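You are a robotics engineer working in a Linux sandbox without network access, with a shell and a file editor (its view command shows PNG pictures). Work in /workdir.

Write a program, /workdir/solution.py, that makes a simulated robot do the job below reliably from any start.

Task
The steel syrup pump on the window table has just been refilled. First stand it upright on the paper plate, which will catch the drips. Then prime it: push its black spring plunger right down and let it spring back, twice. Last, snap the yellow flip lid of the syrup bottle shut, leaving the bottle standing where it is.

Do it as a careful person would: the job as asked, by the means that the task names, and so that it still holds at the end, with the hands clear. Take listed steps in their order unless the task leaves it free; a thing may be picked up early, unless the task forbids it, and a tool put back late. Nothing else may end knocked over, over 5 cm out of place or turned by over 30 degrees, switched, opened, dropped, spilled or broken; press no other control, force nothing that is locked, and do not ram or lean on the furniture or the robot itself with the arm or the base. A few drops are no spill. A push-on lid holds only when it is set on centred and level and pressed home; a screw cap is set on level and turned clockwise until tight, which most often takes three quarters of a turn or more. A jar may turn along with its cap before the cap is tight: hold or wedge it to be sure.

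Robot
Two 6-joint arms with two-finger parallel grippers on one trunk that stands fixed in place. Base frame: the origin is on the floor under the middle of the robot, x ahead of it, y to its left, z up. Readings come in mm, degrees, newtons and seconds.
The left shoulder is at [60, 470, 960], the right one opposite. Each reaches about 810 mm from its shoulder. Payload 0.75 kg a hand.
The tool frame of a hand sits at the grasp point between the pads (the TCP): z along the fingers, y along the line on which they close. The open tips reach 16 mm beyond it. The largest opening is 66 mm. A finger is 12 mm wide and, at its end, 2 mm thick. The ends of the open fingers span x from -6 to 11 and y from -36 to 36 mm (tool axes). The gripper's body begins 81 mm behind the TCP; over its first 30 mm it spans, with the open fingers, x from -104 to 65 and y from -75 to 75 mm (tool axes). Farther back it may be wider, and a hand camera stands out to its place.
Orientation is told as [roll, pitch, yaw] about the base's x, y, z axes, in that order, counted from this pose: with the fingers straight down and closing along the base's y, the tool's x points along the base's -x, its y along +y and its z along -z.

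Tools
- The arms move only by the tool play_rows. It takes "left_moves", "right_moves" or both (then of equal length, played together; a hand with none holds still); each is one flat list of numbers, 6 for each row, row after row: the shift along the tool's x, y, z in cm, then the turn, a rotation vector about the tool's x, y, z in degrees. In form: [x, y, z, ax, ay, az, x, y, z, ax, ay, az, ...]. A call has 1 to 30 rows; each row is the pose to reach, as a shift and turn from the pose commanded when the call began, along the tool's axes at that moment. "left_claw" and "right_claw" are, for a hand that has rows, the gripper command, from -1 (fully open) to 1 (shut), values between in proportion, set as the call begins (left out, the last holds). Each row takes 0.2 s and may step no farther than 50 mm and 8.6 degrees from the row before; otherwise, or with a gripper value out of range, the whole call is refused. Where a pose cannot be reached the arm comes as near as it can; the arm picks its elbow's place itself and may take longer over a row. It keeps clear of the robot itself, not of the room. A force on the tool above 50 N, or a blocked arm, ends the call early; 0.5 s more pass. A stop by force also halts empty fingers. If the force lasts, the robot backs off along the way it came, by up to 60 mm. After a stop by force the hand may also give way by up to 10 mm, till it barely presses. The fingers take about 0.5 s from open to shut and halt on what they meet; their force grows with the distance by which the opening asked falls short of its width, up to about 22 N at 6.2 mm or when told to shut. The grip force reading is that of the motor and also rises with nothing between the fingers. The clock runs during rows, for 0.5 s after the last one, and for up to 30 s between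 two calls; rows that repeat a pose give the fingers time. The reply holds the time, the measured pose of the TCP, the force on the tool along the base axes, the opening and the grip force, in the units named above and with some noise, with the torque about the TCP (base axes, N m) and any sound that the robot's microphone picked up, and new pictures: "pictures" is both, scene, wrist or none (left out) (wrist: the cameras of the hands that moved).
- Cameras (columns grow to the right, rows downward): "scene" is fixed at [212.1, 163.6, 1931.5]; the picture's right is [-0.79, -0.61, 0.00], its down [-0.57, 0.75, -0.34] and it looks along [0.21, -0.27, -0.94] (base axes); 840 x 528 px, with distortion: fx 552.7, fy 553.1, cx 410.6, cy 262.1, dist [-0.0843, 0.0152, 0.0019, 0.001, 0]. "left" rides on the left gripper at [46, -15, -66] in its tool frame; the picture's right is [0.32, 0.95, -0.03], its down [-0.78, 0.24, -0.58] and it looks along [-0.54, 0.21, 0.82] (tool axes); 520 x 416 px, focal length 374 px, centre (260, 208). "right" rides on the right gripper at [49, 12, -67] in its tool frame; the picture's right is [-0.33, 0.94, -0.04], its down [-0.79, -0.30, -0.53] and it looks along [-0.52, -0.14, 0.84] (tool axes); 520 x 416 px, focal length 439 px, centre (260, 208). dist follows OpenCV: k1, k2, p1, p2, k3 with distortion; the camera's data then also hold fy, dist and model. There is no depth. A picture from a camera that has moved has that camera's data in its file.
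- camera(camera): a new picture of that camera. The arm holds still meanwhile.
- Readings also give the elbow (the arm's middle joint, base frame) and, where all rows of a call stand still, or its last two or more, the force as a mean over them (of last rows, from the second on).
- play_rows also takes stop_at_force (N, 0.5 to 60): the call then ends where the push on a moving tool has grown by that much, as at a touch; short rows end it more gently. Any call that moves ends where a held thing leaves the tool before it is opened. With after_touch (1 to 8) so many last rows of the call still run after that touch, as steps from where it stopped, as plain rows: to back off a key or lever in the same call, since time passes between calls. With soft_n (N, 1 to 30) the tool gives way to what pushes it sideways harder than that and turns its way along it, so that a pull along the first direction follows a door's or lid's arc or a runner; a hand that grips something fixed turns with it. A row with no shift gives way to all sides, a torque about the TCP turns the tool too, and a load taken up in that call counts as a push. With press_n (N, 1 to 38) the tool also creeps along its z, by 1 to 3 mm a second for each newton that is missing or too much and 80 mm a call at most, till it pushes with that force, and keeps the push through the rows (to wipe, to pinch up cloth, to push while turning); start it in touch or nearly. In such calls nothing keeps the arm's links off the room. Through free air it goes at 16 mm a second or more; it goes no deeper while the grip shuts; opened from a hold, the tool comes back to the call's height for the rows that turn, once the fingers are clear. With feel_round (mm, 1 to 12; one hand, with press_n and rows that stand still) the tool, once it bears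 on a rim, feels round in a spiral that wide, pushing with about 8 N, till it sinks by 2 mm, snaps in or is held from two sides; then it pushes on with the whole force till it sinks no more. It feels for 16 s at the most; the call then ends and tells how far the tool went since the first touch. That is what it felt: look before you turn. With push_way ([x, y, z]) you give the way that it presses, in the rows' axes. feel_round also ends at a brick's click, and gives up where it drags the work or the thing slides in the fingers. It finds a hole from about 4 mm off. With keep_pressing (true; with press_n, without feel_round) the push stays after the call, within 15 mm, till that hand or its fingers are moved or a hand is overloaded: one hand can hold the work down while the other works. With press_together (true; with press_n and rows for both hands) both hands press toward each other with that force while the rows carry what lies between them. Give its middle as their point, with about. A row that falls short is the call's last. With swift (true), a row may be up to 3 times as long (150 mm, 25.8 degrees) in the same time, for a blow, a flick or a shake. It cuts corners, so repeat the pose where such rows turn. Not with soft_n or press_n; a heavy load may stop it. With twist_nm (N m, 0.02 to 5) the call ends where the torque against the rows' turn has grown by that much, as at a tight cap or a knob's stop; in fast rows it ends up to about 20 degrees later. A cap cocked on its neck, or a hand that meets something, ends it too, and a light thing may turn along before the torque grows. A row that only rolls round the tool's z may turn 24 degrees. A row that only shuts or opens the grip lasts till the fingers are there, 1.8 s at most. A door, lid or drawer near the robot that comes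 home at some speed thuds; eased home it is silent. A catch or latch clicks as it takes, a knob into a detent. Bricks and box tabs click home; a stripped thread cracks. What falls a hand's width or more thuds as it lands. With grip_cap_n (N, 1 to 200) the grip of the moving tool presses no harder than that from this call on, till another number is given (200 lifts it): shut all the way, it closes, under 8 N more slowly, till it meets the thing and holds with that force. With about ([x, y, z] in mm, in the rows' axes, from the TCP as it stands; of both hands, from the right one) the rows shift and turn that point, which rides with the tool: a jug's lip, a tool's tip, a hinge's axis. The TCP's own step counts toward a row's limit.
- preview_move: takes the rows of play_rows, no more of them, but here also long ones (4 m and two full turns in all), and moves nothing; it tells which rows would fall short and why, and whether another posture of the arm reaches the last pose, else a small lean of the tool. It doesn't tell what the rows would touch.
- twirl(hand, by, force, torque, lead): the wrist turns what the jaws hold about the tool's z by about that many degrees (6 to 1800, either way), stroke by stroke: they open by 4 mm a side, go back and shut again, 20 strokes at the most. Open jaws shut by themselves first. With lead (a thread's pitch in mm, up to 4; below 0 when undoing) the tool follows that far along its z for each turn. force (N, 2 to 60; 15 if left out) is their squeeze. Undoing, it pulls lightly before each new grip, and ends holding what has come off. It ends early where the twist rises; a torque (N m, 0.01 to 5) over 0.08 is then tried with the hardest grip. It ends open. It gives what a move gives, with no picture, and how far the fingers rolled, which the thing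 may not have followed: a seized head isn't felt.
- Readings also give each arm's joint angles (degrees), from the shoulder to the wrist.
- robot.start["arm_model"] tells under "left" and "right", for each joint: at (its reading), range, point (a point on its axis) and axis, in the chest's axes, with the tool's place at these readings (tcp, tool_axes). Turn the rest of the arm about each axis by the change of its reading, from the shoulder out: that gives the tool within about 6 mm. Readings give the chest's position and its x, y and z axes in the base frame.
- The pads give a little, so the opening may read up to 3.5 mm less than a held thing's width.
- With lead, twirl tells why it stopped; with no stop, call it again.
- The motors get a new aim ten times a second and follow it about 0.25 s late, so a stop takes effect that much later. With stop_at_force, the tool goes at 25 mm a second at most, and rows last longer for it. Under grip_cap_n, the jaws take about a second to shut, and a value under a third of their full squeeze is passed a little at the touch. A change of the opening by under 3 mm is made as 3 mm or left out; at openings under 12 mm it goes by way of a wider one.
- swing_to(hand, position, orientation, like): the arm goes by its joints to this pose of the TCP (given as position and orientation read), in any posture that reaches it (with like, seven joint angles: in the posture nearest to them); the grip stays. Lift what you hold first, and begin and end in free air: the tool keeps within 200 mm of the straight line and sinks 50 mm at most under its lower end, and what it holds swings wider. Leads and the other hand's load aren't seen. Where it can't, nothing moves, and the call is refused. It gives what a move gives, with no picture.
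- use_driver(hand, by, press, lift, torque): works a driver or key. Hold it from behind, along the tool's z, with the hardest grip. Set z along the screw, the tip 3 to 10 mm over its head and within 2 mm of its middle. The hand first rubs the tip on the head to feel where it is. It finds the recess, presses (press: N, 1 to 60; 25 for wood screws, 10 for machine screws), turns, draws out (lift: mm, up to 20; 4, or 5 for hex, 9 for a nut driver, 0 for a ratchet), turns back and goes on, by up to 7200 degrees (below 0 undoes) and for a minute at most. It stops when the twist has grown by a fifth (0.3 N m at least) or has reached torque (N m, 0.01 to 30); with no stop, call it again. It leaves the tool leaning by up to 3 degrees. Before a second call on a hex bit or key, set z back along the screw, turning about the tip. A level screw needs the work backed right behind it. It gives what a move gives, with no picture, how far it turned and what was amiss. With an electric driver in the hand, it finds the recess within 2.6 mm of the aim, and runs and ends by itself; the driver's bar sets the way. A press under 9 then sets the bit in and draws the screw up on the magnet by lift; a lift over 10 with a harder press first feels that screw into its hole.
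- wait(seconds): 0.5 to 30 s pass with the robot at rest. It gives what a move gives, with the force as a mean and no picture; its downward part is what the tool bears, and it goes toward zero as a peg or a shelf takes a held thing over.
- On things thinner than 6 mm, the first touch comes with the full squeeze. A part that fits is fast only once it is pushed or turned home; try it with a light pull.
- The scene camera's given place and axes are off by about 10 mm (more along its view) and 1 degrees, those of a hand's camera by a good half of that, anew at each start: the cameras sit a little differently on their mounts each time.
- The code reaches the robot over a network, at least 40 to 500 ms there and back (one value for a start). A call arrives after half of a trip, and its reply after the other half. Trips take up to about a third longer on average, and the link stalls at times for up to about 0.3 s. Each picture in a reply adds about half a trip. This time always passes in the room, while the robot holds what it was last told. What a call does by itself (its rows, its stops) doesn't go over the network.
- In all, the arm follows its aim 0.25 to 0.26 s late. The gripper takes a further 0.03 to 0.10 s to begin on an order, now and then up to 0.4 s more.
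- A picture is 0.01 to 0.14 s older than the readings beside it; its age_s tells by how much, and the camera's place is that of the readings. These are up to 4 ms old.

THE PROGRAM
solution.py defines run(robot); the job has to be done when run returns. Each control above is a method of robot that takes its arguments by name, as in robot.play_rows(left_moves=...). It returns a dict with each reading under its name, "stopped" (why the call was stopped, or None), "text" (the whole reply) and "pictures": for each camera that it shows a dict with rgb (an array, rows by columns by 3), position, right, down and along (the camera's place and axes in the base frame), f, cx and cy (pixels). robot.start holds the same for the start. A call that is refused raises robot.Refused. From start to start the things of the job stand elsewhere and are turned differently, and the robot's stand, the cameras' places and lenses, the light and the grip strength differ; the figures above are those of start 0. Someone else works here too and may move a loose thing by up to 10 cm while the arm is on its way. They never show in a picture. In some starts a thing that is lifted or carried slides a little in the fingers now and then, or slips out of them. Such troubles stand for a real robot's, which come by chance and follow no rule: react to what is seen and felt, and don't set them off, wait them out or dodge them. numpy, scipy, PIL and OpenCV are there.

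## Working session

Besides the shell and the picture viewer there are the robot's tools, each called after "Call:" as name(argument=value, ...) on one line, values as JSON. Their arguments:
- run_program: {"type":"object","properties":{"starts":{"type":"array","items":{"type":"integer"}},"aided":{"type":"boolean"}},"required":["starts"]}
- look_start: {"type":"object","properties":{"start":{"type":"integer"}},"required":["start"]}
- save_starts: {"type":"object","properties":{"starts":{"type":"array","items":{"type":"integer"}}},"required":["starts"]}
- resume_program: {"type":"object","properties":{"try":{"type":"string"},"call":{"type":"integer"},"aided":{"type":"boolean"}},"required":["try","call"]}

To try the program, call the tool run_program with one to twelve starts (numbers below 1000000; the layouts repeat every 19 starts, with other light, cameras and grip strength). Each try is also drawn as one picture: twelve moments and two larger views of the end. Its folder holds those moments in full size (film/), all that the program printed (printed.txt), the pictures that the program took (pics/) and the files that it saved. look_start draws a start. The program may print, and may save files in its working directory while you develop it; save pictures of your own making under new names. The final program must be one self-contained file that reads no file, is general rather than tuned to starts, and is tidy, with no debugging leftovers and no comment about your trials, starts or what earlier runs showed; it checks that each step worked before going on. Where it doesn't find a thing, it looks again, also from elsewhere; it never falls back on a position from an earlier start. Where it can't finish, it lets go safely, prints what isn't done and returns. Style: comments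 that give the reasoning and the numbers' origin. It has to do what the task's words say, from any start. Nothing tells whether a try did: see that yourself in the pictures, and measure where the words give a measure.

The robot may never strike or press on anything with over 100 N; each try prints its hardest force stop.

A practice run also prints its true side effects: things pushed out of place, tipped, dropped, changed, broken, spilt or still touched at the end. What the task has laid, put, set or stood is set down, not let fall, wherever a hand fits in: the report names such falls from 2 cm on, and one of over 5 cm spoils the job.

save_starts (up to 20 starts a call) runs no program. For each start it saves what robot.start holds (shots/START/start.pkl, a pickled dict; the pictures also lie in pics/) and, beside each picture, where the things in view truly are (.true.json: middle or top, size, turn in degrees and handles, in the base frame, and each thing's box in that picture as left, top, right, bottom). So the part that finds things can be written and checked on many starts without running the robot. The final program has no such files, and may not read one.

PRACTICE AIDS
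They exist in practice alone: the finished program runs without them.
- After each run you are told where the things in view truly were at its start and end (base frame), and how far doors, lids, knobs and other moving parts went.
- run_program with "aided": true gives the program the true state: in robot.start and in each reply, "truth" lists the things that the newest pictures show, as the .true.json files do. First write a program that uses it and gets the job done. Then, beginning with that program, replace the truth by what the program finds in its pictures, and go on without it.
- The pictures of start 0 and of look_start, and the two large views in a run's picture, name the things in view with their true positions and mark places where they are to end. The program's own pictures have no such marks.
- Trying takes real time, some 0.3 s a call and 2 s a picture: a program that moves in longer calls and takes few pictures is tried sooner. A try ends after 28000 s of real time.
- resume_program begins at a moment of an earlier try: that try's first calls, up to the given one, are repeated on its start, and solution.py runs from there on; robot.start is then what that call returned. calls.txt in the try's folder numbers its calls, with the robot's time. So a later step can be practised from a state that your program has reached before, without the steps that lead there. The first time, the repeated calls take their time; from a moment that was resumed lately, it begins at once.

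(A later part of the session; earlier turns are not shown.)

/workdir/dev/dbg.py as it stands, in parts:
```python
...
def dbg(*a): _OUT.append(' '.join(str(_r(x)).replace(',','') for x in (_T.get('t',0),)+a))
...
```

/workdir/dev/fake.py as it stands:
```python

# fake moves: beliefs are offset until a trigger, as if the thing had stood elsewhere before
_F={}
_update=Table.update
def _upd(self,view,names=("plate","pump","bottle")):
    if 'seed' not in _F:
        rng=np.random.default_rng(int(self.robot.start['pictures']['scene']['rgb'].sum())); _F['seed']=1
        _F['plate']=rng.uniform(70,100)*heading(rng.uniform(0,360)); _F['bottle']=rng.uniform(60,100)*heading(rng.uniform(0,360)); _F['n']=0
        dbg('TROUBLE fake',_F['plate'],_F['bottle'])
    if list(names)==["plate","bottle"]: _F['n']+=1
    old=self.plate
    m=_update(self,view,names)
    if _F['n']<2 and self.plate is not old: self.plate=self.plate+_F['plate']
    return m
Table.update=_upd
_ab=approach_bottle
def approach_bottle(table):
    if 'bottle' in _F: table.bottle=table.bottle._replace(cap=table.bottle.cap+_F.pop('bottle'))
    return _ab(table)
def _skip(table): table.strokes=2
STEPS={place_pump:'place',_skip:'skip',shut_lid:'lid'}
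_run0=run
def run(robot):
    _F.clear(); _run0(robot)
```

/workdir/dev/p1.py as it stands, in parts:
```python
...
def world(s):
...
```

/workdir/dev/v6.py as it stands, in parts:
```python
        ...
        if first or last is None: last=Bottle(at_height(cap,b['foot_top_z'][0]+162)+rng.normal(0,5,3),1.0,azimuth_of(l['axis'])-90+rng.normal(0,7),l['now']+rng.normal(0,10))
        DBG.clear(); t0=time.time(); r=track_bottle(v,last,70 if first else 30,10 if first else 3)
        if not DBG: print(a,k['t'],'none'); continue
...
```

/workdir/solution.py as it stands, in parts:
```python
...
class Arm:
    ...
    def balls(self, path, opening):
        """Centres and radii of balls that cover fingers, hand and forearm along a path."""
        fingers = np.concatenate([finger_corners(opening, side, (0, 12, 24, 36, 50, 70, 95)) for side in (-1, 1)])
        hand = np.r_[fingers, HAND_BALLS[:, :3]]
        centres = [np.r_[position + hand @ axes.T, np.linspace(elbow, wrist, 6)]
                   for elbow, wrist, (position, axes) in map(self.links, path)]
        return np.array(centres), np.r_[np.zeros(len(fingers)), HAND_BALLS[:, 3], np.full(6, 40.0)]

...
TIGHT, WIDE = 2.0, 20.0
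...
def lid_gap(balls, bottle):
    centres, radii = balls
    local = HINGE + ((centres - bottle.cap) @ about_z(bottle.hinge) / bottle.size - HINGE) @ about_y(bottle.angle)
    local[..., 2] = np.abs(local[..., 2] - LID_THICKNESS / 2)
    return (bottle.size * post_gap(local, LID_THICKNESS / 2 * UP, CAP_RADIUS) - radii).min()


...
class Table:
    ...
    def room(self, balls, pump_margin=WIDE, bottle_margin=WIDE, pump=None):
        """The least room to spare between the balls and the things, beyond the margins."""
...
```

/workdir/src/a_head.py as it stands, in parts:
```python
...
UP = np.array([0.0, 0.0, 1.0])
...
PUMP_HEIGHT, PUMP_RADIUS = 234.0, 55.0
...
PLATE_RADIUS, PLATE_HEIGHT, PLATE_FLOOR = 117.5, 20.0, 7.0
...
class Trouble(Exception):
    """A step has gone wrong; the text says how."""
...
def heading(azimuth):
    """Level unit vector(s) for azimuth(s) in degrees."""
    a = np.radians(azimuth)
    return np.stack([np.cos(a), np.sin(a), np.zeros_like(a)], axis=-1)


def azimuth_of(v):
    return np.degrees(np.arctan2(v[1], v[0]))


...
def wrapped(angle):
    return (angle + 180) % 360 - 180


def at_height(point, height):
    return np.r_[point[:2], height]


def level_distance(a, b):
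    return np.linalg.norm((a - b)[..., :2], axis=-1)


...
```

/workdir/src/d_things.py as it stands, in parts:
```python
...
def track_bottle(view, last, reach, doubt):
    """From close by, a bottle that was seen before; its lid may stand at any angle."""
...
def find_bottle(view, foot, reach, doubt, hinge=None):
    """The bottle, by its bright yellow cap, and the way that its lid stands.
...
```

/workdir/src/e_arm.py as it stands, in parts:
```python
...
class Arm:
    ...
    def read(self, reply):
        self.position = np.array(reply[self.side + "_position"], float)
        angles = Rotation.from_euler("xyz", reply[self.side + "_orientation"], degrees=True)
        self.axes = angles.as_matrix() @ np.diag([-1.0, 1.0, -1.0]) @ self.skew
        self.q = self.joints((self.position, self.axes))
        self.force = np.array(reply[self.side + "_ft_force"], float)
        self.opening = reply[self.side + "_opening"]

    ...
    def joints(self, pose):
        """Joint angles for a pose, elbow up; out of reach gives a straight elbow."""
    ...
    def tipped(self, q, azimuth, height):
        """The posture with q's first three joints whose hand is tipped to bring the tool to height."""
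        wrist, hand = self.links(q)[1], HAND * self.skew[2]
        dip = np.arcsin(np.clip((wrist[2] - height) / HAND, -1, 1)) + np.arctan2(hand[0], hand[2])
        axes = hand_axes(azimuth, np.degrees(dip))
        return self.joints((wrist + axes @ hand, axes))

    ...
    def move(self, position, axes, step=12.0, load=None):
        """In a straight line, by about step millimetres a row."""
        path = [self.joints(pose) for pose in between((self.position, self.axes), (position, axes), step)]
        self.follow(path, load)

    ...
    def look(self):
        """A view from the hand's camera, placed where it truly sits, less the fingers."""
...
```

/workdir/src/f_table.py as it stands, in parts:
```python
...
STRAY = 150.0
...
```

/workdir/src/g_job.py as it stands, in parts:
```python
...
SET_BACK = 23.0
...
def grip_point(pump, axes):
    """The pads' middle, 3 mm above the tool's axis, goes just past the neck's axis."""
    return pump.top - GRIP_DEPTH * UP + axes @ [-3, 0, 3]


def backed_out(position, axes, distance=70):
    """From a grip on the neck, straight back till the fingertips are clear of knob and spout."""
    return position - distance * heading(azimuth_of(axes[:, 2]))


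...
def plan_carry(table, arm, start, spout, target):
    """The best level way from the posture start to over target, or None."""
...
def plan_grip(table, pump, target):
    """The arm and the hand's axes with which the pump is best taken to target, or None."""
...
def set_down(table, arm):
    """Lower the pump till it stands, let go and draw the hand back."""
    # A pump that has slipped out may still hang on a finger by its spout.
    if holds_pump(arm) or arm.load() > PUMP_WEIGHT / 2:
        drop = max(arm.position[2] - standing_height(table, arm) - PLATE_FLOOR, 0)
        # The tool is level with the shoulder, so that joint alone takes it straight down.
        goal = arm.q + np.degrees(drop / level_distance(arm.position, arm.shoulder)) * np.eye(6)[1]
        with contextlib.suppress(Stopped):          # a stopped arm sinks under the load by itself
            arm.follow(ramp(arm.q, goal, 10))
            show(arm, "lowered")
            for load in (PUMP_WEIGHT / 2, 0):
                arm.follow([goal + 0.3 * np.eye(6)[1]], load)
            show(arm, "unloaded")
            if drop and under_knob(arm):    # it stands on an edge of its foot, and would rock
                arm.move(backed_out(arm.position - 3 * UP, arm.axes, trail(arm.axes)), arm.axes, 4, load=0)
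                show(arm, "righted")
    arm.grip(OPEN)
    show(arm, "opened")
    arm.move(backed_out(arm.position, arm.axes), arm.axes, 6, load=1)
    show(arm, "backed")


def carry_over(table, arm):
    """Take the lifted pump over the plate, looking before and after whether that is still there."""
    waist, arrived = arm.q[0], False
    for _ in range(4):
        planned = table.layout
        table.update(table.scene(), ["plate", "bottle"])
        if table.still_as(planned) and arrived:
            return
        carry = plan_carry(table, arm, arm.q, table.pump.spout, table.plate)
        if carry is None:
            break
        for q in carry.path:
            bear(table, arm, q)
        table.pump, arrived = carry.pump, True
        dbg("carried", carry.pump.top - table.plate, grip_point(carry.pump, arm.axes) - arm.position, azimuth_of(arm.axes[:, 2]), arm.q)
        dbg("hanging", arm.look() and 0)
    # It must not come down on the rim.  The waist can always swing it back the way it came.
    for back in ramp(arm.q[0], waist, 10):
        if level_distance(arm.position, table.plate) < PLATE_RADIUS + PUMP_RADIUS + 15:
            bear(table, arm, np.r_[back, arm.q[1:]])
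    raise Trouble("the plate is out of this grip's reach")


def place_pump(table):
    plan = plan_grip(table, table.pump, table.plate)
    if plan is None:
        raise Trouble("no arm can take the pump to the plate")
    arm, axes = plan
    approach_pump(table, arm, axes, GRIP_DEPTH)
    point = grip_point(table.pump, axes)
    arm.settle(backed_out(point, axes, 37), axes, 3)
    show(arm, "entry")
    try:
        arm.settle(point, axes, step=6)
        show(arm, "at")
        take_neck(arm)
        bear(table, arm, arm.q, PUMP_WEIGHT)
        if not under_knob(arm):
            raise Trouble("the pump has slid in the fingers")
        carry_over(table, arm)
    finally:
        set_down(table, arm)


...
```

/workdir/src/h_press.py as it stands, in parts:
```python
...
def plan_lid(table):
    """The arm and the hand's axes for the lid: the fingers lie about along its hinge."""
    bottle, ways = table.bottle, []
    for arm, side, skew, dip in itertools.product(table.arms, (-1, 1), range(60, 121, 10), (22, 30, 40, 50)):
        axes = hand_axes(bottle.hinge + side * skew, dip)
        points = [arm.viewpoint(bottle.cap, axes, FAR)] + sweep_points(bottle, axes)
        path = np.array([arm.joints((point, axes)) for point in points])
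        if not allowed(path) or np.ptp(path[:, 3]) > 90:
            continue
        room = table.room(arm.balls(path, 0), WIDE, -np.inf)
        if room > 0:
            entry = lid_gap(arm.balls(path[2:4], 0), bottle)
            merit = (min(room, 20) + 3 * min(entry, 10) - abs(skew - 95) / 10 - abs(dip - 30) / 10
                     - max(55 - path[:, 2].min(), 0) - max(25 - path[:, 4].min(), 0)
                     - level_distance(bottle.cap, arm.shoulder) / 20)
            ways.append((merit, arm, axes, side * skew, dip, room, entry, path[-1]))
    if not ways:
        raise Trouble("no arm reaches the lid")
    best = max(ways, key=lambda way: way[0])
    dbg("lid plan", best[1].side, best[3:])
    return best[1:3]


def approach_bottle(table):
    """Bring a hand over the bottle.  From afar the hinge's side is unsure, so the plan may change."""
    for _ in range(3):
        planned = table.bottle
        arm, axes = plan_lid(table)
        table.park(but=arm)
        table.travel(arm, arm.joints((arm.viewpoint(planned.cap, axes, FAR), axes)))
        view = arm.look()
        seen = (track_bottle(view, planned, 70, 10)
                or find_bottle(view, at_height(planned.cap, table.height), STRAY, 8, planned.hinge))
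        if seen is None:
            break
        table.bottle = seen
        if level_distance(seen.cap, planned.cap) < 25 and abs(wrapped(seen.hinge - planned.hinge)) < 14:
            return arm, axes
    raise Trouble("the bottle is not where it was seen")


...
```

Call:
run_program(starts=[36,37,38,39,40,41,42,43], aided=true)

```text
start 36: the program ran to its end; ended at 188 s after 99 calls; force stops 0; side effects: none; picture: runs/028_start36/film.png
truly, at the start (base frame, mm): maple syrup pump middle [520.0, -203.0, 873.0], turned -92.0 degrees; paper plate middle [578.0, 17.0, 783.0], turned 101.0 degrees; maple syrup pump head middle [499.0, -202.0, 997.0], slid to -0.0 (shut 0.0, open 13.0); cane syrup bottle flip lid middle [411.0, 115.0, 949.0], turned to 116.3 degrees (shut 0.0, open 150.0); cane syrup bottle middle [381.0, 118.0, 853.0], turned -96.0 degrees
truly, at the end (base frame, mm): maple syrup pump middle [594.0, 10.0, 881.0], turned -110.0 degrees; paper plate middle [578.0, 17.0, 783.0], turned 101.0 degrees; maple syrup pump head middle [574.0, 17.0, 1004.0], slid to -0.0 (shut 0.0, open 13.0); cane syrup bottle flip lid middle [381.0, 118.0, 937.0], turned to -0.0 degrees (shut 0.0, open 150.0)
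truly, parts that move: maple syrup pump head slides from 0 (shut) to 13 (open) mm: -0 at the start, -0 to -0 on the way, -0 at the end; cane syrup bottle flip lid turns from 0 (shut) to 150 (open) degrees: 116.3 at the start, -0 to 116.3 on the way, -0 at the end

start 37: the program ran to its end; ended at 179 s after 87 calls; force stops 0; side effects: none; picture: runs/028_start37/film.png
truly, at the start (base frame, mm): maple syrup pump middle [518.0, -313.0, 875.0], turned 12.0 degrees; paper plate middle [587.0, -98.0, 785.0], turned 7.0 degrees; maple syrup pump head middle [523.0, -334.0, 999.0], slid to -0.0 (shut 0.0, open 13.0); cane syrup bottle flip lid middle [419.0, -13.0, 946.0], turned to 109.0 degrees (shut 0.0, open 150.0); cane syrup bottle middle [393.0, -11.0, 852.0], turned -95.0 degrees
truly, at the end (base frame, mm): maple syrup pump middle [573.0, -82.0, 882.0], turned 32.0 degrees; paper plate middle [587.0, -98.0, 785.0], turned 7.0 degrees; maple syrup pump head middle [585.0, -101.0, 1006.0], slid to -0.0 (shut 0.0, open 13.0); cane syrup bottle flip lid middle [392.0, -11.0, 933.0], turned to -0.0 degrees (shut 0.0, open 150.0)
truly, parts that move: maple syrup pump head slides from 0 (shut) to 13 (open) mm: -0 at the start, -0 to -0 on the way, -0 at the end; cane syrup bottle flip lid turns from 0 (shut) to 150 (open) degrees: 109 at the start, -0 to 109 on the way, -0 at the end

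start 38: the program ran to its end; ended at 205 s after 92 calls; force stops 0; side effects: none; picture: runs/028_start38/film.png
truly, at the start (base frame, mm): maple syrup pump middle [528.0, -258.0, 873.0], turned 90.0 degrees; paper plate middle [562.0, -27.0, 783.0], turned 119.0 degrees; maple syrup pump head middle [550.0, -258.0, 996.0], slid to -0.0 (shut 0.0, open 13.0); cane syrup bottle flip lid middle [398.0, 43.0, 950.0], turned to 124.1 degrees (shut 0.0, open 150.0); cane syrup bottle middle [366.0, 42.0, 854.0], turned -88.0 degrees
truly, at the end (base frame, mm): maple syrup pump middle [543.0, -53.0, 880.0], turned 133.0 degrees; paper plate middle [562.0, -27.0, 783.0], turned 119.0 degrees; maple syrup pump head middle [559.0, -38.0, 1003.0], slid to -0.0 (shut 0.0, open 13.0); cane syrup bottle flip lid middle [366.0, 42.0, 940.0], turned to -0.0 degrees (shut 0.0, open 150.0)
truly, parts that move: maple syrup pump head slides from 0 (shut) to 13 (open) mm: -0 at the start, -0 to -0 on the way, -0 at the end; cane syrup bottle flip lid turns from 0 (shut) to 150 (open) degrees: 124.1 at the start, -0 to 124.1 on the way, -0 at the end
Trying to lid: the bottle is not where it was seen.

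start 39: the program ran to its end; ended at 177 s after 90 calls; force stops 0; side effects: none; picture: runs/028_start39/film.png
truly, at the start (base frame, mm): maple syrup pump middle [527.0, -63.0, 869.0], turned 7.0 degrees; paper plate middle [563.0, 139.0, 779.0], turned 128.0 degrees; maple syrup pump head middle [530.0, -85.0, 992.0], slid to -0.0 (shut 0.0, open 13.0); cane syrup bottle flip lid middle [393.0, 224.0, 943.0], turned to 148.6 degrees (shut 0.0, open 150.0); cane syrup bottle middle [356.0, 223.0, 852.0], turned -88.0 degrees
truly, at the end (base frame, mm): maple syrup pump middle [573.0, 154.0, 876.0], turned -20.0 degrees; paper plate middle [563.0, 139.0, 779.0], turned 128.0 degrees; maple syrup pump head middle [565.0, 133.0, 999.0], slid to -0.0 (shut 0.0, open 13.0); cane syrup bottle flip lid middle [355.0, 222.0, 939.0], turned to 0.0 degrees (shut 0.0, open 150.0); cane syrup bottle middle [356.0, 222.0, 852.0], turned -88.0 degrees
truly, parts that move: maple syrup pump head slides from 0 (shut) to 13 (open) mm: -0 at the start, -0 to 0.2 on the way, -0 at the end; cane syrup bottle flip lid turns from 0 (shut) to 150 (open) degrees: 148.6 at the start, 0 to 148.6 on the way, 0 at the end

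start 40: the program ran to its end; ended at 189 s after 87 calls; force stops 0; side effects: none; picture: runs/028_start40/film.png
truly, at the start (base frame, mm): maple syrup pump middle [519.0, -45.0, 869.0], turned -44.0 degrees; paper plate middle [570.0, 179.0, 779.0], turned 161.0 degrees; maple syrup pump head middle [504.0, -61.0, 992.0], slid to -0.0 (shut 0.0, open 13.0); cane syrup bottle flip lid middle [407.0, 266.0, 944.0], turned to 120.0 degrees (shut 0.0, open 150.0); cane syrup bottle middle [377.0, 269.0, 848.0], turned -95.0 degrees
truly, at the end (base frame, mm): maple syrup pump middle [588.0, 189.0, 875.0], turned -61.0 degrees; paper plate middle [571.0, 179.0, 778.0], turned 161.0 degrees; maple syrup pump head middle [569.0, 178.0, 999.0], slid to -0.0 (shut 0.0, open 13.0); cane syrup bottle flip lid middle [376.0, 269.0, 933.0], turned to 0.0 degrees (shut 0.0, open 150.0); cane syrup bottle middle [377.0, 269.0, 848.0], turned -95.0 degrees
truly, parts that move: maple syrup pump head slides from 0 (shut) to 13 (open) mm: -0 at the start, -0 to -0 on the way, -0 at the end; cane syrup bottle flip lid turns from 0 (shut) to 150 (open) degrees: 120 at the start, 0 to 120 on the way, 0 at the end

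start 41: the program ran to its end; ended at 279 s after 120 calls; force stops 1, the hardest at 50 N; side effects: none; picture: runs/028_start41/film.png
truly, at the start (base frame, mm): maple syrup pump middle [514.0, -103.0, 868.0], turned 116.0 degrees; paper plate middle [550.0, 126.0, 778.0], turned -19.0 degrees; maple syrup pump head middle [534.0, -93.0, 992.0], slid to -0.0 (shut 0.0, open 13.0); cane syrup bottle flip lid middle [393.0, 205.0, 954.0], turned to 133.3 degrees (shut 0.0, open 150.0); cane syrup bottle middle [357.0, 205.0, 854.0], turned -90.0 degrees
truly, at the end (base frame, mm): maple syrup pump middle [525.0, 137.0, 875.0], turned 80.0 degrees; paper plate middle [552.0, 126.0, 778.0], turned -18.0 degrees; maple syrup pump head middle [547.0, 133.0, 998.0], slid to -0.0 (shut 0.0, open 13.0); cane syrup bottle flip lid middle [357.0, 205.0, 946.0], turned to -0.0 degrees (shut 0.0, open 150.0); cane syrup bottle middle [357.0, 205.0, 854.0], turned -90.0 degrees
truly, parts that move: maple syrup pump head slides from 0 (shut) to 13 (open) mm: -0 at the start, -0 to -0 on the way, -0 at the end; cane syrup bottle flip lid turns from 0 (shut) to 150 (open) degrees: 133.3 at the start, -0 to 133.4 on the way, -0 at the end
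Trying to lid: no arm reaches the lid.

start 42: the program ran to its end; ended at 26 s after 13 calls; force stops 0; side effects: none; picture: runs/028_start42/film.png
truly, at the start (base frame, mm): maple syrup pump middle [527.0, -116.0, 871.0], turned 22.0 degrees; paper plate middle [558.0, 114.0, 781.0], turned 175.0 degrees; maple syrup pump head middle [536.0, -137.0, 995.0], slid to -0.0 (shut 0.0, open 13.0); cane syrup bottle flip lid middle [402.0, 197.0, 957.0], turned to 137.9 degrees (shut 0.0, open 150.0); cane syrup bottle middle [365.0, 198.0, 858.0], turned -91.0 degrees
truly, at the end (base frame, mm): maple syrup pump middle [527.0, -116.0, 871.0], turned 22.0 degrees; paper plate middle [558.0, 114.0, 781.0], turned 175.0 degrees; maple syrup pump head middle [536.0, -137.0, 995.0], slid to -0.0 (shut 0.0, open 13.0); cane syrup bottle flip lid middle [402.0, 197.0, 957.0], turned to 137.9 degrees (shut 0.0, open 150.0); cane syrup bottle middle [365.0, 198.0, 858.0], turned -91.0 degrees
truly, parts that move: maple syrup pump head slides from 0 (shut) to 13 (open) mm: -0 at the start, -0 to -0 on the way, -0 at the end; cane syrup bottle flip lid turns from 0 (shut) to 150 (open) degrees: 137.9 at the start, 137.9 to 137.9 on the way, 137.9 at the end
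Trying to place: no arm can take the pump to the plate.
Trying to place: no arm can take the pump to the plate.
Trying to place: no arm can take the pump to the plate.
Trying to place: no arm can take the pump to the plate.
Not done: place.
Not done: skip.
Not done: lid.

start 43: the program ran to its end; ended at 176 s after 89 calls; force stops 0; side effects: none; picture: runs/028_start43/film.png
truly, at the start (base frame, mm): maple syrup pump middle [533.0, -243.0, 867.0], turned 89.0 degrees; paper plate middle [549.0, -13.0, 777.0], turned -71.0 degrees; maple syrup pump head middle [555.0, -244.0, 991.0], slid to -0.0 (shut 0.0, open 13.0); cane syrup bottle flip lid middle [375.0, 42.0, 939.0], turned to 120.0 degrees (shut 0.0, open 150.0); cane syrup bottle middle [345.0, 40.0, 845.0], turned -86.0 degrees
truly, at the end (base frame, mm): maple syrup pump middle [527.0, -22.0, 874.0], turned 102.0 degrees; paper plate middle [549.0, -13.0, 777.0], turned -70.0 degrees; maple syrup pump head middle [548.0, -17.0, 998.0], slid to -0.0 (shut 0.0, open 13.0); cane syrup bottle flip lid middle [345.0, 40.0, 928.0], turned to -0.0 degrees (shut 0.0, open 150.0)
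truly, parts that move: maple syrup pump head slides from 0 (shut) to 13 (open) mm: -0 at the start, -0 to -0 on the way, -0 at the end; cane syrup bottle flip lid turns from 0 (shut) to 150 (open) degrees: 120 at the start, -0 to 120 on the way, -0 at the end
```

```bash
cd /workdir && python dev/sum.py 028 | cut -c1-200; grep -E "plan|carried|on plate|unloaded|righted|opened" runs/028_start41/dbg.txt | cut -c1-170; cat dev/p3.py
```

```text
028_start36 carry r h35-44 tilt2 F43 e2.4 rel0>0 err [-2  6] arm [5 0] out83 seen16/84 | | l-90 (119 0.89) | l-90 (119 0.87) (119 0.90) fold6/0 F4 (2 0.84) F41 tilt4 d5 (-5 0.71) q0.74
      24.1 TROUBLE fake [68.5 -43.6 0.0] [-42.4 -80.9 0.0]
028_start37 carry r h34-43 tilt2 F27 e2.0 rel3>0 err [-2 -2] arm [6 0] out79 seen22/79 | | l-90 (104 0.82) | l-90 (103 0.85) (107 0.85) fold5/2 F0 (-2 0.91) F12 tilt3 d9 (-8 0.75) q0.75
      13.5 TROUBLE fake [-67.2 -54.6 0.0] [67.7 7.1 0.0]
028_start38 carry r h28-43 tilt6 F34 e2.2 rel6>5 err [-11   2] arm [5 1] out69 seen30/70 | | l-90 (64 0.60) | l90 (1 0.88) | l90 (-1 0.59) | l-90 (123 0.89) (125 0.92) fold7/0 F3 (-1 0.79) F7 tilt0 d1
      13.2 TROUBLE fake [94.8 -14.4 0.0] [73.4 3.8 0.0]
      125.0 TROUBLE the bottle is not where it was seen
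028_start39 carry l h31-44 tilt3 F36 e3.0 rel2>1 err [7 4] arm [ 4 -1] out83 seen16/85 | | l-100 (147 0.94) | l-100 (152 0.87) (148 0.84) fold7/0 F6 (-0 0.86) F8 tilt0 d2 (-8 0.72) q0.71
      13.1 TROUBLE fake [55.0 43.6 0.0] [-33.4 67.1 0.0]
028_start40 carry l h33-47 tilt2 F34 e2.9 rel3>1 err [ 2 -3] arm [ 6 -1] out80 seen18/82 | | l-90 (8 0.51) | l-90 (119 0.96) | l-90 (119 0.97) (120 0.89) fold5/0 F-4 (-2 0.83) F5 tilt0 d1 (-7 0.73) q0
      14.5 TROUBLE fake [29.5 -80.9 0.0] [-93.8 7.0 0.0]
028_start41 carry ll h28-52 tilt2 F31 e3.2 rel3>3 rel3>3 err [-4 -6] arm [4 0] out72 seen27/73 | | l-100 (130 0.88) (130 0.85) fold5/0 F-3 (-2 0.81) F13 tilt0 d1 (-8 0.70) q0.69
      14.8 TROUBLE fake [41.5 70.4 0.0] [93.1 -28.1 0.0]
      104.9    !! {'stopped': 'stopped in row 7 (left hand): the force on the tool passed its limit at 50 N (the readings are from after the stop); 
      197.9 TROUBLE no arm reaches the lid
028_start42 seen317/405 | q0.90
      16.5 TROUBLE fake [5.0 85.8 0.0] [-31.7 -72.1 0.0]
      16.5 TROUBLE no arm can take the pump to the plate
      16.5 TROUBLE no arm can take the pump to the plate
      16.5 TROUBLE no arm can take the pump to the plate
      16.5 TROUBLE no arm can take the pump to the plate
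028_start43 carry r h35-41 tilt3 F29 e2.0 rel3>0 err [-4 -3] arm [6 0] out77 seen27/75 | | l-90 (118 0.81) | l-100 (117 0.87) | l-90 (117 0.85) (118 0.79) fold6/0 F5 (-0 0.82) F24 tilt1 d-0 (-8 0.72) 
      13.3 TROUBLE fake [-70.7 -38.7 0.0] [58.7 74.3 0.0]
14.8 on plate 310.23 254.49
14.8 grip plan 10 ['left' 27.3 [-15 18 5.68] 15.57 [-8.1 49.0 66.5 -91.5 91.5 -64.5]]
79.9 carried [-23.0 1.2 214.0] [1.0 6.4 -44.5] -97.71 [-7.7 50.0 60.8 -92.9 91.3 -73.5]
88.0 carried [-22.6 4.3 214.0] [1.7 6.1 -50.0] -105.65 [-15.5 50.0 60.9 -94.5 92.0 -72.8]
96.0 unloaded p [535.4 131.3 991.0] e [-1.01 0.73 0.07 0.25] F [-14 3 2] 27.0 | -0.0 [-7.4 -6.3 21.0] 6.0 3
97.2 righted p [534.1 131.3 990.7] e [-0.51 0.43 0.35 -0.13] F [2 -2 0] 27.0 | -0.0 [-8.1 -5.3 20.3] 7.0 3
99.1 opened p [535.9 132.4 990.5] e [-0.29 0.5 -0.35 -0.12] F [6 -4 0] 65.7 | -0.0 [-18.9 -4.4 18.5] 7.0 0
119.4 on plate 36.09 113.81
119.4 grip plan 8 ['left' 29.66 [-33 12 7.74] 15.66 [-15.4 45.7 67.5 -95.6 87.2 -70.4]]
170.3 carried [-22.4 5.1 214.0] [1.5 4.1 -55.2] -105.16 [-14.6 49.2 62.3 -95.8 92.1 -71.6]
178.3 unloaded p [541.6 140.2 991.6] e [-0.81 -0.48 -0.14 0.21] F [-13 4 6] 26.6 | -0.0 [-8.6 -7.2 20.4] 6.0 3
179.7 righted p [540.4 141.5 991.0] e [-0.57 -0.09 0.16 -0.18] F [-16 2 4] 26.6 | -0.0 [-8.4 -7.5 20.0] 6.0 3
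181.6 opened p [542.1 143.6 988.0] e [-0.22 -0.2 0.23 -0.17] F [-5 0 2] 65.7 | -0.0 [-17.1 -6.6 21.0] 7.0 0
197.9 on plate 27.31 72.77
197.9 on plate 27.29 72.79
197.9 on plate 27.32 72.76
197.9 lid plan left [-100 30 42.91 13.44 [-10.5 7.7 120.0 -70.6 72.2 -58.9]]
278.7 on plate 27.32 72.77
278.7 on plate 27.32 72.77
exec(open('/workdir/dev/p1.py').read().split("if __name__")[0])
rng=np.random.default_rng(int(sys.argv[1])); bad=0; n=0
for s in range(19):
  for what in('pump','plate','bottle')*2:
    t=world(s)
    while True:
        d=rng.uniform(40,100)*heading(rng.uniform(0,360)); pl=t.plate+d*(what=='plate'); pu=t.pump.top+d*(what=='pump'); b=t.bottle.cap+d*(what=='bottle')
        if level_distance(pl,pu)>180 and level_distance(pl,b)>155 and level_distance(pu,b)>100: break
    t.plate=pl; t.pump=t.pump._replace(top=pu,spout=t.pump.spout+rng.uniform(-20,20)*(what=='pump')); t.bottle=t.bottle._replace(cap=b); n+=1
    g=plan_grip(t,t.pump,t.plate)
    if not g: print(s,what,d[:2],'no grip, spout',round(wrapped(t.pump.spout)),pu[:2],pl[:2],b[:2]); bad+=1; continue
    a,ax=g; q=a.joints((grip_point(t.pump,ax),ax)); c=plan_carry(t,a,a.tipped(q,azimuth_of(ax[:,2]),1011),t.pump.spout,t.plate); t.pump=c.pump
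    for f in(plan_plunger,plan_lid):
        try: f(t)
        except Trouble as e: print(s,what,d[:2],e); bad+=1
print(bad,n)
```

```bash
cd /workdir && awk '$1>98 && $1<120' runs/028_start41/dbg.txt | cut -c1-200; cat dev/calls.py; python dev/calls.py 028_start41 98 112 | cut -c1-220
```

```text
99.1 opened p [535.9 132.4 990.5] e [-0.29 0.5 -0.35 -0.12] F [6 -4 0] 65.7 | -0.0 [-18.9 -4.4 18.5] 7.0 0
102.6 backed p [551.8 194.3 995.2] e [-0.37 0.71 -0.15 -0.13] F [-23 0 0] 66.1 | -0.0 [-19.8 -39.3 13.8] 7.0 0
102.6 travel left [0.0 -19.0 90.0 0.0 109.0 0.0] [[12511 0] [3220 8] [2906 16] [3105 25] [3214 35]]
104.9    !! {'stopped': 'stopped in row 7 (left hand): the force on the tool passed its limit at 50 N (the readings are from after the stop); 
107.5 travel left [0.0 -19.0 90.0 0.0 109.0 0.0] [[508 0] [195 8] [350 16] [530 25] [729 35]]
119.4 plate [560.9 138.3 794.7] 0.98 0.97
119.4 pump [552.7 174.2 1008.4 1.8 -0.0] 0.83 0.76
119.4 bottle [366.9 213.0 774.8 1.1 -0.5 134.5 -0.1 -0.4] 0.97 2.86
119.4 on plate 36.09 113.81
119.4 grip plan 8 ['left' 29.66 [-33 12 7.74] 15.66 [-15.4 45.7 67.5 -95.6 87.2 -70.4]]
119.4 travel left [1.3 6.2 108.5 -90.8 63.7 -71.3] [[0 0] [160 8] [320 16] [500 25] [700 35]]
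# usage: calls.py run first last
exec(open('/workdir/dev/lib.py').read())
np.set_printoptions(precision=1,legacy='1.25')
L=[x for x in pickle.load(open(f'/workdir/runs/{sys.argv[1]}/log.pkl','rb')) if x[0]=='play_rows']
for n,k,o in L:
    if float(sys.argv[2])<=o['time_s']<=float(sys.argv[3]):
        s='left' if 'left_moves' in k else 'right'; R=np.reshape(k[s+'_moves'],(-1,6))
        print(o['time_s'],s[0],len(R),'p',o[s+'_position'],'q',np.delete(o[s+'_joint angles'],2),'F',o[s+'_ft_force'],o[s+'_opening'],(o['stopped'] or '')[:60])
        if o['stopped']: print(R[:10]*[10,10,10,1,1,1])
99.1 l 4 p [535.9, 132.4, 990.5] q [15.5 53.2 61.1 95.5 92.8 71.3] F [6.4, -3.6, -0.5] 65.7 
102.6 l 13 p [551.8, 194.3, 995.2] q [ 8.9 54.  59.  93.6 99.5 73.2] F [-23.3, 0.0, -0.2] 66.1 
104.9 l 30 p [551.2, 194.8, 995.9] q [ 8.8 53.9 59.  93.5 99.7 74.2] F [-11.9, 2.0, 0.7] 66.1 stopped in row 7 (left hand): the force on the tool passed i
[[  8.9   1.8   2.7  -0.2  -0.    0.8]
 [ 17.8   3.7   5.5  -0.5  -0.    1.7]
 [ 26.7   5.8   8.2  -0.8   0.    2.5]
 [ 35.5   8.1  11.   -1.    0.    3.3]
 [ 55.9  13.1  13.9  -1.2  -0.3   5.6]
 [ 76.   18.8  16.8  -1.5  -0.6   7.8]
 [ 95.9  25.4  19.9  -1.7  -0.9  10.1]
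 [115.4  32.7  23.   -2.   -1.2  12.3]
 [134.6  40.9  26.2  -2.2  -1.5  14.6]
 [153.5  49.7  29.4  -2.4  -1.8  16.8]]
107.5 l 9 p [561.8, 233.0, 999.4] q [  4.8  55.1  56.2  92.9 103.4  75.2] F [-19.3, -0.1, 3.6] 65.7 
```

```bash
cd /workdir && cat > dev/b1.py <<'E'
import sys,re,glob,numpy as np
np.set_printoptions(precision=0,suppress=True,legacy='1.25')
num=lambda s:np.array([float(x) for x in re.findall(r'-?\d+\.?\d*',s)])
for d in sorted(sum((glob.glob(f'/workdir/runs/{a}*') for a in sys.argv[1:]),[])):
    S={}
    for l in open(d+'/dbg.txt'):
        w=l.split()[1]
        if w=='grip': side=l.split("'")[1][0] if "'" in l else '-'
        if w in('bear','lowered','unloaded','righted','opened','backed') and len(num(l.split('|')[1]))>3:
            S[w]=(num(re.search(r' p \[([^]]*)\]',l)[1]),num(l.split('|')[1]))
        if w=='backed' and all(k in S for k in('bear','unloaded','righted','opened','backed')):
            K=lambda k:S[k][0]+S[k][1][1:4]; Z=lambda k:S['bear'][1][3]-S[k][1][3]
            print(d.split('/')[-1][1:].replace('start',''),side,'rose %.0f %.0f %.0f %.0f'%tuple(Z(k) for k in('unloaded','righted','opened','backed')),'went %.0f %.0f'%(np.linalg.norm((S['righted'][0]-S['unloaded'][0])[:2]),np.linalg.norm((S['backed'][0]-S['opened'][0])[:2])),'drag %.0f'%np.linalg.norm(K('backed')-K('opened')),end=' | '); S={}
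E
python dev/b1.py 025 026 027 028 | fold -w 190
```

```text
25_18 r rose -1 -0 -2 1 went 10 69 drag 0 | 25_26 r rose -0 -1 -1 -0 went 11 68 drag 0 | 25_27 r rose -0 1 -1 1 went 11 68 drag 0 | 25_28 r rose 0 -0 -1 -2 went 10 69 drag 0 | 25_29 r rose -
1 -1 -3 2 went 13 68 drag 0 | 25_30 r rose -0 -1 0 3 went 11 68 drag 0 | 25_31 r rose -0 -1 -2 0 went 11 68 drag 0 | 25_32 r rose 0 -0 2 5 went 11 68 drag 0 | 25_32 r rose -0 -0 1 5 went 11 
68 drag 0 | 26_10 r rose -2 -1 -0 5 went 12 67 drag 0 | 26_13 r rose 0 -1 -1 3 went 10 68 drag 0 | 26_29 r rose -1 -1 -2 2 went 14 69 drag 0 | 26_30 r rose -1 -0 -0 0 went 11 67 drag 0 | 26_
33 l rose 0 1 -0 4 went 5 68 drag 0 | 26_34 r rose 0 1 -2 -1 went 11 68 drag 0 | 26_35 r rose -0 -0 -1 1 went 11 69 drag 0 | 26_4 l rose -1 -2 3 13 went 18 68 drag 0 | 26_4 r rose -0 -1 -1 4
 went 11 68 drag 0 | 27_1017 r rose -1 -1 2 6 went 9 69 drag 0 | 27_12345 r rose 0 -1 -1 1 went 10 69 drag 0 | 27_2003 r rose 0 -0 0 2 went 11 68 drag 0 | 27_3011 r rose -1 -1 -0 -1 went 9 6
8 drag 0 | 27_4567 r rose -0 -1 -3 -3 went 11 69 drag 0 | 27_5123 r rose -0 -1 -2 0 went 12 69 drag 0 | 27_54322 l rose 0 -0 0 1 went 2 69 drag 0 | 27_6001 r rose -1 -0 3 4 went 11 69 drag 0
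 | 27_6001 r rose -1 -0 -2 3 went 12 68 drag 0 | 27_7777 r rose -1 -0 -1 -1 went 11 68 drag 0 | 27_8124 r rose 0 0 -1 2 went 11 69 drag 0 | 27_99980 l rose 0 0 0 1 went 4 69 drag 0 | 27_9999
 r rose -0 -2 -3 -1 went 11 68 drag 0 | 28_36 r rose -1 -0 -3 -2 went 7 69 drag 0 | 28_37 r rose -0 -1 -2 0 went 9 69 drag 0 | 28_38 r rose -0 0 -0 -1 went 3 67 drag 0 | 28_39 l rose 1 0 2 4
 went 3 68 drag 0 | 28_40 l rose 0 0 2 3 went 4 68 drag 0 | 28_41 l rose -1 -0 2 6 went 1 64 drag 31 | 28_41 l rose -1 -1 -2 8 went 2 69 drag 0 | 28_43 r rose -1 -1 -0 0 went 11 68 drag 0 | 
```

```bash
cd /workdir && python - <<'E'
def sub(f,a,b):
    s=open(f).read(); assert s.count(a)==1,(f,a,s.count(a)); open(f,'w').write(s.replace(a,b))
sub('src/h_press.py','''        view = arm.look()
        seen = (track_bottle(view, planned, 70, 10)
                or find_bottle(view, at_height(planned.cap, table.height), STRAY, 8, planned.hinge))
        if seen is None:
            break
''','''        seen = track_bottle(arm.look(), planned, STRAY, 10)
        if seen is None or abs(seen.angle - planned.angle) > 50:
            break
''')
sub('src/g_job.py','''    arm.move(backed_out(arm.position, arm.axes), arm.axes, 6, load=1)
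''','''    # A little downhill, as the spout may lie just above a finger.
    arm.move(backed_out(arm.position - 8 * UP, arm.axes), arm.axes, 6, load=1)
''')
sub('src/g_job.py','''def carry_over(table, arm):
    """Take the lifted pump over the plate, looking before and after whether that is still there."""''','''def carry_over(table, arm, offset):
    """Take the lifted pump to the plate, looking before and after whether that is still there."""''')
sub('src/g_job.py','plan_carry(table, arm, arm.q, table.pump.spout, table.plate)','plan_carry(table, arm, arm.q, table.pump.spout, table.plate + offset)')
sub('src/g_job.py','''    plan = plan_grip(table, table.pump, table.plate)
    if plan is None:
        raise Trouble("no arm can take the pump to the plate")
''','''    # Where neither arm spans the whole way, one stands the pump beside the plate for the other.
    beside = (PLATE_RADIUS + PUMP_RADIUS + SET_BACK + 15) * heading(azimuth_of(table.pump.top - table.plate))
    for offset in (0, beside):
        if plan := plan_grip(table, table.pump, table.plate + offset):
            break
    else:
        raise Trouble("no arm can take the pump to the plate")
''')
sub('src/g_job.py','        carry_over(table, arm)\n','        carry_over(table, arm, offset)\n')
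E
cat > dev/p3.py <<'E'
exec(open('/workdir/dev/p1.py').read().split("if __name__")[0])
rng=np.random.default_rng(int(sys.argv[1])); bad=0; n=0; rel=0
def go(t,off):
    g=plan_grip(t,t.pump,t.plate+off)
    if not g: return False
    a,ax=g; q=a.joints((grip_point(t.pump,ax),ax)); t.pump=plan_carry(t,a,a.tipped(q,azimuth_of(ax[:,2]),1011),t.pump.spout,t.plate+off).pump; return True
for s in range(19):
  for what in('pump','plate','pump','plate','bottle')*2:
    t=world(s)
    while True:
        d=rng.uniform(60,100)*heading(rng.uniform(0,360)); pl=t.plate+d*(what=='plate'); pu=t.pump.top+d*(what=='pump'); b=t.bottle.cap+d*(what=='bottle')
        if level_distance(pl,pu)>180 and level_distance(pl,b)>155 and level_distance(pu,b)>100: break
    t.plate=pl; t.pump=t.pump._replace(top=pu,spout=t.pump.spout+rng.uniform(-20,20)*(what=='pump')); t.bottle=t.bottle._replace(cap=b); n+=1; sp=t.pump.spout
    if not go(t,0):
        rel+=1; r=go(t,210*heading(azimuth_of(pu-pl)))
        if not (r and go(t,0)): print(s,what,d[:2],'no grip',r,'spout',round(wrapped(sp)),pu[:2],pl[:2],b[:2]); bad+=1; continue
    for f in(plan_plunger,plan_lid):
        try: f(t)
        except Trouble as e: print(s,what,d[:2],e,b[:2],t.pump.top[:2],round(wrapped(t.pump.spout))); bad+=1
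print(bad,rel,n)
E
(python dev/p3.py 1 > /tmp/a.txt & python dev/p3.py 2 > /tmp/b.txt; wait; cat /tmp/a.txt /tmp/b.txt)
```

```text
0 plate [-37.  91.] no arm reaches the lid [366.  42.] [509.  47.] 47
0 plate [-39.  72.] no arm reaches the lid [366.  42.] [505.  30.] 41
3 plate [-29.  75.] no arm reaches the lid [357. 205.] [501. 212.] -30
7 plate [45. 75.] no grip True spout -98 [ 525. -275.] [618.  18.] [371.  21.]
13 plate [96. 26.] no arm reaches the plunger [487. -62.] [ 745. -132.] -3
17 plate [57. 75.] no grip True spout 178 [ 520. -203.] [635.  92.] [381. 118.]
6 9 190
0 bottle [ 40. -74.] no arm reaches the lid [406. -32.] [545. -43.] 44
2 pump [ 21. -95.] no grip False spout -153 [ 540. -140.] [570. 179.] [377. 269.]
7 plate [-31.  91.] no grip True spout -98 [ 525. -275.] [542.  34.] [371.  21.]
9 bottle [ 53. -40.] no arm reaches the lid [423. 139.] [552.  87.] -12
17 plate [ 99. -10.] no arm reaches the plunger [381. 118.] [689. -13.] 121
17 plate [74. 60.] no grip True spout 178 [ 520. -203.] [652.  77.] [381. 118.]
6 5 190
```

```bash
cd /workdir && python - <<'E'
def sub(f,a,b):
    s=open(f).read(); assert s.count(a)==1,(f,a,s.count(a)); open(f,'w').write(s.replace(a,b))
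sub('src/h_press.py','''        room = table.room(arm.balls(path, 0), WIDE, -np.inf)
        if room > 0:
            entry = lid_gap(arm.balls(path[2:4], 0), bottle)
            merit = (min(room, 20) +''','''        room = table.room(arm.balls(path, 0), WIDE, -np.inf)
        if room > -WIDE / 2:
            entry = lid_gap(arm.balls(path[2:4], 0), bottle)
            merit = (min(room, 4 * room, 20) +''')
E
(python dev/p3.py 1 > /tmp/a.txt & python dev/p3.py 2 > /tmp/b.txt; wait; cat /tmp/a.txt /tmp/b.txt | grep -v grip); sed -i 's/70 if first else 30/150 if first else 30/' dev/v6.py; time python dev/v6.py 026 027 | head -8 | cut -c1-150; cat src/*.py dev/fake.py dev/dbg.py > solution.py
```

```text
13 plate [96. 26.] no arm reaches the plunger [487. -62.] [ 745. -132.] -3
3 9 190
17 plate [ 99. -10.] no arm reaches the plunger [381. 118.] [689. -13.] 121
4 5 190
0 23 mean [-1.  6.  2. -2. -1. -0. 88.] std [14. 17.  7.  4.  3.  3.  4.] minq 80.0
1 20 mean [-1.  3.  3. -2. -1.  1. 85.] std [10. 10.  7.  4.  3.  3.  6.] minq 78.0
2 41 mean [-0.  1. -0. -2. -2. -4. 76.] std [7. 6. 6. 3. 3. 4. 8.] minq 64.0
[[104. 109. 104. 110.  98.  96.  96. 107. 104.  98. 107. 102.  97. 103. 102.  96. 101. 110.  99.  96.]
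 [ 98. 104.  98. 105. 102.  98.  98. 101.  97. 101. 102.  96.  97. 104. 100.  99.  99. 104.  99.  94.]
 [101. 112. 103. 107.  98.  99.  98. 106. 105.  99. 109. 100.  95. 110. 102.  93. 102. 105.  99.  97.]]
[-2.2893770109292664, -0.11932650742330857] [3.6220670693693466, 2.5728519747027794]
real	1m9.812s
user	1m7.516s
sys	0m2.265s
```

Call:
run_program(starts=[38,40,41,42,44,46], aided=true)

```text
start 38: the program ran to its end; ended at 153 s after 73 calls; force stops 0; side effects: none; picture: runs/029_start38/film.png
truly, at the start (base frame, mm): maple syrup pump middle [528.0, -258.0, 873.0], turned 90.0 degrees; paper plate middle [562.0, -27.0, 783.0], turned 119.0 degrees; maple syrup pump head middle [550.0, -258.0, 996.0], slid to -0.0 (shut 0.0, open 13.0); cane syrup bottle flip lid middle [398.0, 43.0, 950.0], turned to 124.1 degrees (shut 0.0, open 150.0); cane syrup bottle middle [366.0, 42.0, 854.0], turned -88.0 degrees
truly, at the end (base frame, mm): maple syrup pump middle [544.0, -40.0, 880.0], turned 134.0 degrees; paper plate middle [563.0, -27.0, 783.0], turned 119.0 degrees; maple syrup pump head middle [560.0, -25.0, 1003.0], slid to -0.0 (shut 0.0, open 13.0); cane syrup bottle flip lid middle [366.0, 42.0, 940.0], turned to -0.0 degrees (shut 0.0, open 150.0)
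truly, parts that move: maple syrup pump head slides from 0 (shut) to 13 (open) mm: -0 at the start, -0 to -0 on the way, -0 at the end; cane syrup bottle flip lid turns from 0 (shut) to 150 (open) degrees: 124.1 at the start, -0 to 124.1 on the way, -0 at the end

start 40: the program ran to its end; ended at 186 s after 85 calls; force stops 0; side effects: none; picture: runs/029_start40/film.png
truly, at the start (base frame, mm): maple syrup pump middle [519.0, -45.0, 869.0], turned -44.0 degrees; paper plate middle [570.0, 179.0, 779.0], turned 161.0 degrees; maple syrup pump head middle [504.0, -61.0, 992.0], slid to -0.0 (shut 0.0, open 13.0); cane syrup bottle flip lid middle [407.0, 266.0, 944.0], turned to 120.0 degrees (shut 0.0, open 150.0); cane syrup bottle middle [377.0, 269.0, 848.0], turned -95.0 degrees
truly, at the end (base frame, mm): maple syrup pump middle [590.0, 192.0, 875.0], turned -60.0 degrees; paper plate middle [571.0, 179.0, 778.0], turned 161.0 degrees; maple syrup pump head middle [571.0, 182.0, 999.0], slid to -0.0 (shut 0.0, open 13.0); cane syrup bottle flip lid middle [376.0, 269.0, 933.0], turned to -0.0 degrees (shut 0.0, open 150.0); cane syrup bottle middle [377.0, 269.0, 848.0], turned -95.0 degrees
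truly, parts that move: maple syrup pump head slides from 0 (shut) to 13 (open) mm: -0 at the start, -0 to -0 on the way, -0 at the end; cane syrup bottle flip lid turns from 0 (shut) to 150 (open) degrees: 120 at the start, -0 to 120 on the way, -0 at the end
Trying to lid: the bottle is not where it was seen.

start 41: the program ran to its end; ended at 196 s after 86 calls; force stops 0; side effects: none; picture: runs/029_start41/film.png
truly, at the start (base frame, mm): maple syrup pump middle [514.0, -103.0, 868.0], turned 116.0 degrees; paper plate middle [550.0, 126.0, 778.0], turned -19.0 degrees; maple syrup pump head middle [534.0, -93.0, 992.0], slid to -0.0 (shut 0.0, open 13.0); cane syrup bottle flip lid middle [393.0, 205.0, 954.0], turned to 133.3 degrees (shut 0.0, open 150.0); cane syrup bottle middle [357.0, 205.0, 854.0], turned -90.0 degrees
truly, at the end (base frame, mm): maple syrup pump middle [527.0, 135.0, 875.0], turned 80.0 degrees; paper plate middle [551.0, 125.0, 778.0], turned -19.0 degrees; maple syrup pump head middle [549.0, 131.0, 998.0], slid to -0.0 (shut 0.0, open 13.0); cane syrup bottle flip lid middle [357.0, 205.0, 946.0], turned to 0.0 degrees (shut 0.0, open 150.0); cane syrup bottle middle [357.0, 205.0, 854.0], turned -90.0 degrees
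truly, parts that move: maple syrup pump head slides from 0 (shut) to 13 (open) mm: -0 at the start, -0 to -0 on the way, -0 at the end; cane syrup bottle flip lid turns from 0 (shut) to 150 (open) degrees: 133.3 at the start, 0 to 133.4 on the way, 0 at the end
Trying to lid: no arm reaches the lid.

start 42: the program ran to its end; ended at 279 s after 128 calls; force stops 0; side effects: none; picture: runs/029_start42/film.png
truly, at the start (base frame, mm): maple syrup pump middle [527.0, -116.0, 871.0], turned 22.0 degrees; paper plate middle [558.0, 114.0, 781.0], turned 175.0 degrees; maple syrup pump head middle [536.0, -137.0, 995.0], slid to -0.0 (shut 0.0, open 13.0); cane syrup bottle flip lid middle [402.0, 197.0, 957.0], turned to 137.9 degrees (shut 0.0, open 150.0); cane syrup bottle middle [365.0, 198.0, 858.0], turned -91.0 degrees
truly, at the end (base frame, mm): maple syrup pump middle [560.0, 143.0, 878.0], turned -13.0 degrees; paper plate middle [558.0, 113.0, 781.0], turned 175.0 degrees; maple syrup pump head middle [555.0, 122.0, 1002.0], slid to -0.0 (shut 0.0, open 13.0); cane syrup bottle flip lid middle [365.0, 198.0, 950.0], turned to -0.0 degrees (shut 0.0, open 150.0); cane syrup bottle middle [365.0, 198.0, 858.0], turned -91.0 degrees
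truly, parts that move: maple syrup pump head slides from 0 (shut) to 13 (open) mm: -0 at the start, -0 to -0 on the way, -0 at the end; cane syrup bottle flip lid turns from 0 (shut) to 150 (open) degrees: 137.9 at the start, -0 to 137.9 on the way, -0 at the end

start 44: the program ran to its end; ended at 224 s after 92 calls; force stops 0; side effects: none; picture: runs/029_start44/film.png
truly, at the start (base frame, mm): maple syrup pump middle [513.0, -212.0, 875.0], turned 154.0 degrees; paper plate middle [585.0, -10.0, 785.0], turned 96.0 degrees; maple syrup pump head middle [522.0, -192.0, 998.0], slid to -0.0 (shut 0.0, open 13.0); cane syrup bottle flip lid middle [426.0, 99.0, 952.0], turned to 130.6 degrees (shut 0.0, open 150.0); cane syrup bottle middle [393.0, 101.0, 857.0], turned -95.0 degrees
truly, at the end (base frame, mm): maple syrup pump middle [589.0, -32.0, 882.0], turned -175.0 degrees; paper plate middle [585.0, -10.0, 785.0], turned 96.0 degrees; maple syrup pump head middle [587.0, -10.0, 1005.0], slid to -0.0 (shut 0.0, open 13.0); cane syrup bottle flip lid middle [392.0, 101.0, 943.0], turned to -0.0 degrees (shut 0.0, open 150.0)
truly, parts that move: maple syrup pump head slides from 0 (shut) to 13 (open) mm: -0 at the start, -0 to -0 on the way, -0 at the end; cane syrup bottle flip lid turns from 0 (shut) to 150 (open) degrees: 130.6 at the start, -0 to 130.6 on the way, -0 at the end

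start 46: the program ran to its end; ended at 181 s after 92 calls; force stops 0; side effects: none; picture: runs/029_start46/film.png
truly, at the start (base frame, mm): maple syrup pump middle [569.0, -107.0, 871.0], turned 167.0 degrees; paper plate middle [584.0, 116.0, 781.0], turned -140.0 degrees; maple syrup pump head middle [574.0, -86.0, 995.0], slid to -0.0 (shut 0.0, open 13.0); cane syrup bottle flip lid middle [418.0, 183.0, 959.0], turned to 133.7 degrees (shut 0.0, open 150.0); cane syrup bottle middle [381.0, 182.0, 859.0], turned -87.0 degrees
truly, at the end (base frame, mm): maple syrup pump middle [577.0, 88.0, 879.0], turned 168.0 degrees; paper plate middle [585.0, 117.0, 781.0], turned -140.0 degrees; maple syrup pump head middle [582.0, 110.0, 1002.0], slid to -0.0 (shut 0.0, open 13.0); cane syrup bottle flip lid middle [381.0, 182.0, 950.0], turned to -0.0 degrees (shut 0.0, open 150.0); cane syrup bottle middle [381.0, 182.0, 859.0], turned -87.0 degrees
truly, parts that move: maple syrup pump head slides from 0 (shut) to 13 (open) mm: -0 at the start, -0 to -0 on the way, -0 at the end; cane syrup bottle flip lid turns from 0 (shut) to 150 (open) degrees: 133.7 at the start, -0 to 133.8 on the way, -0 at the end
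```

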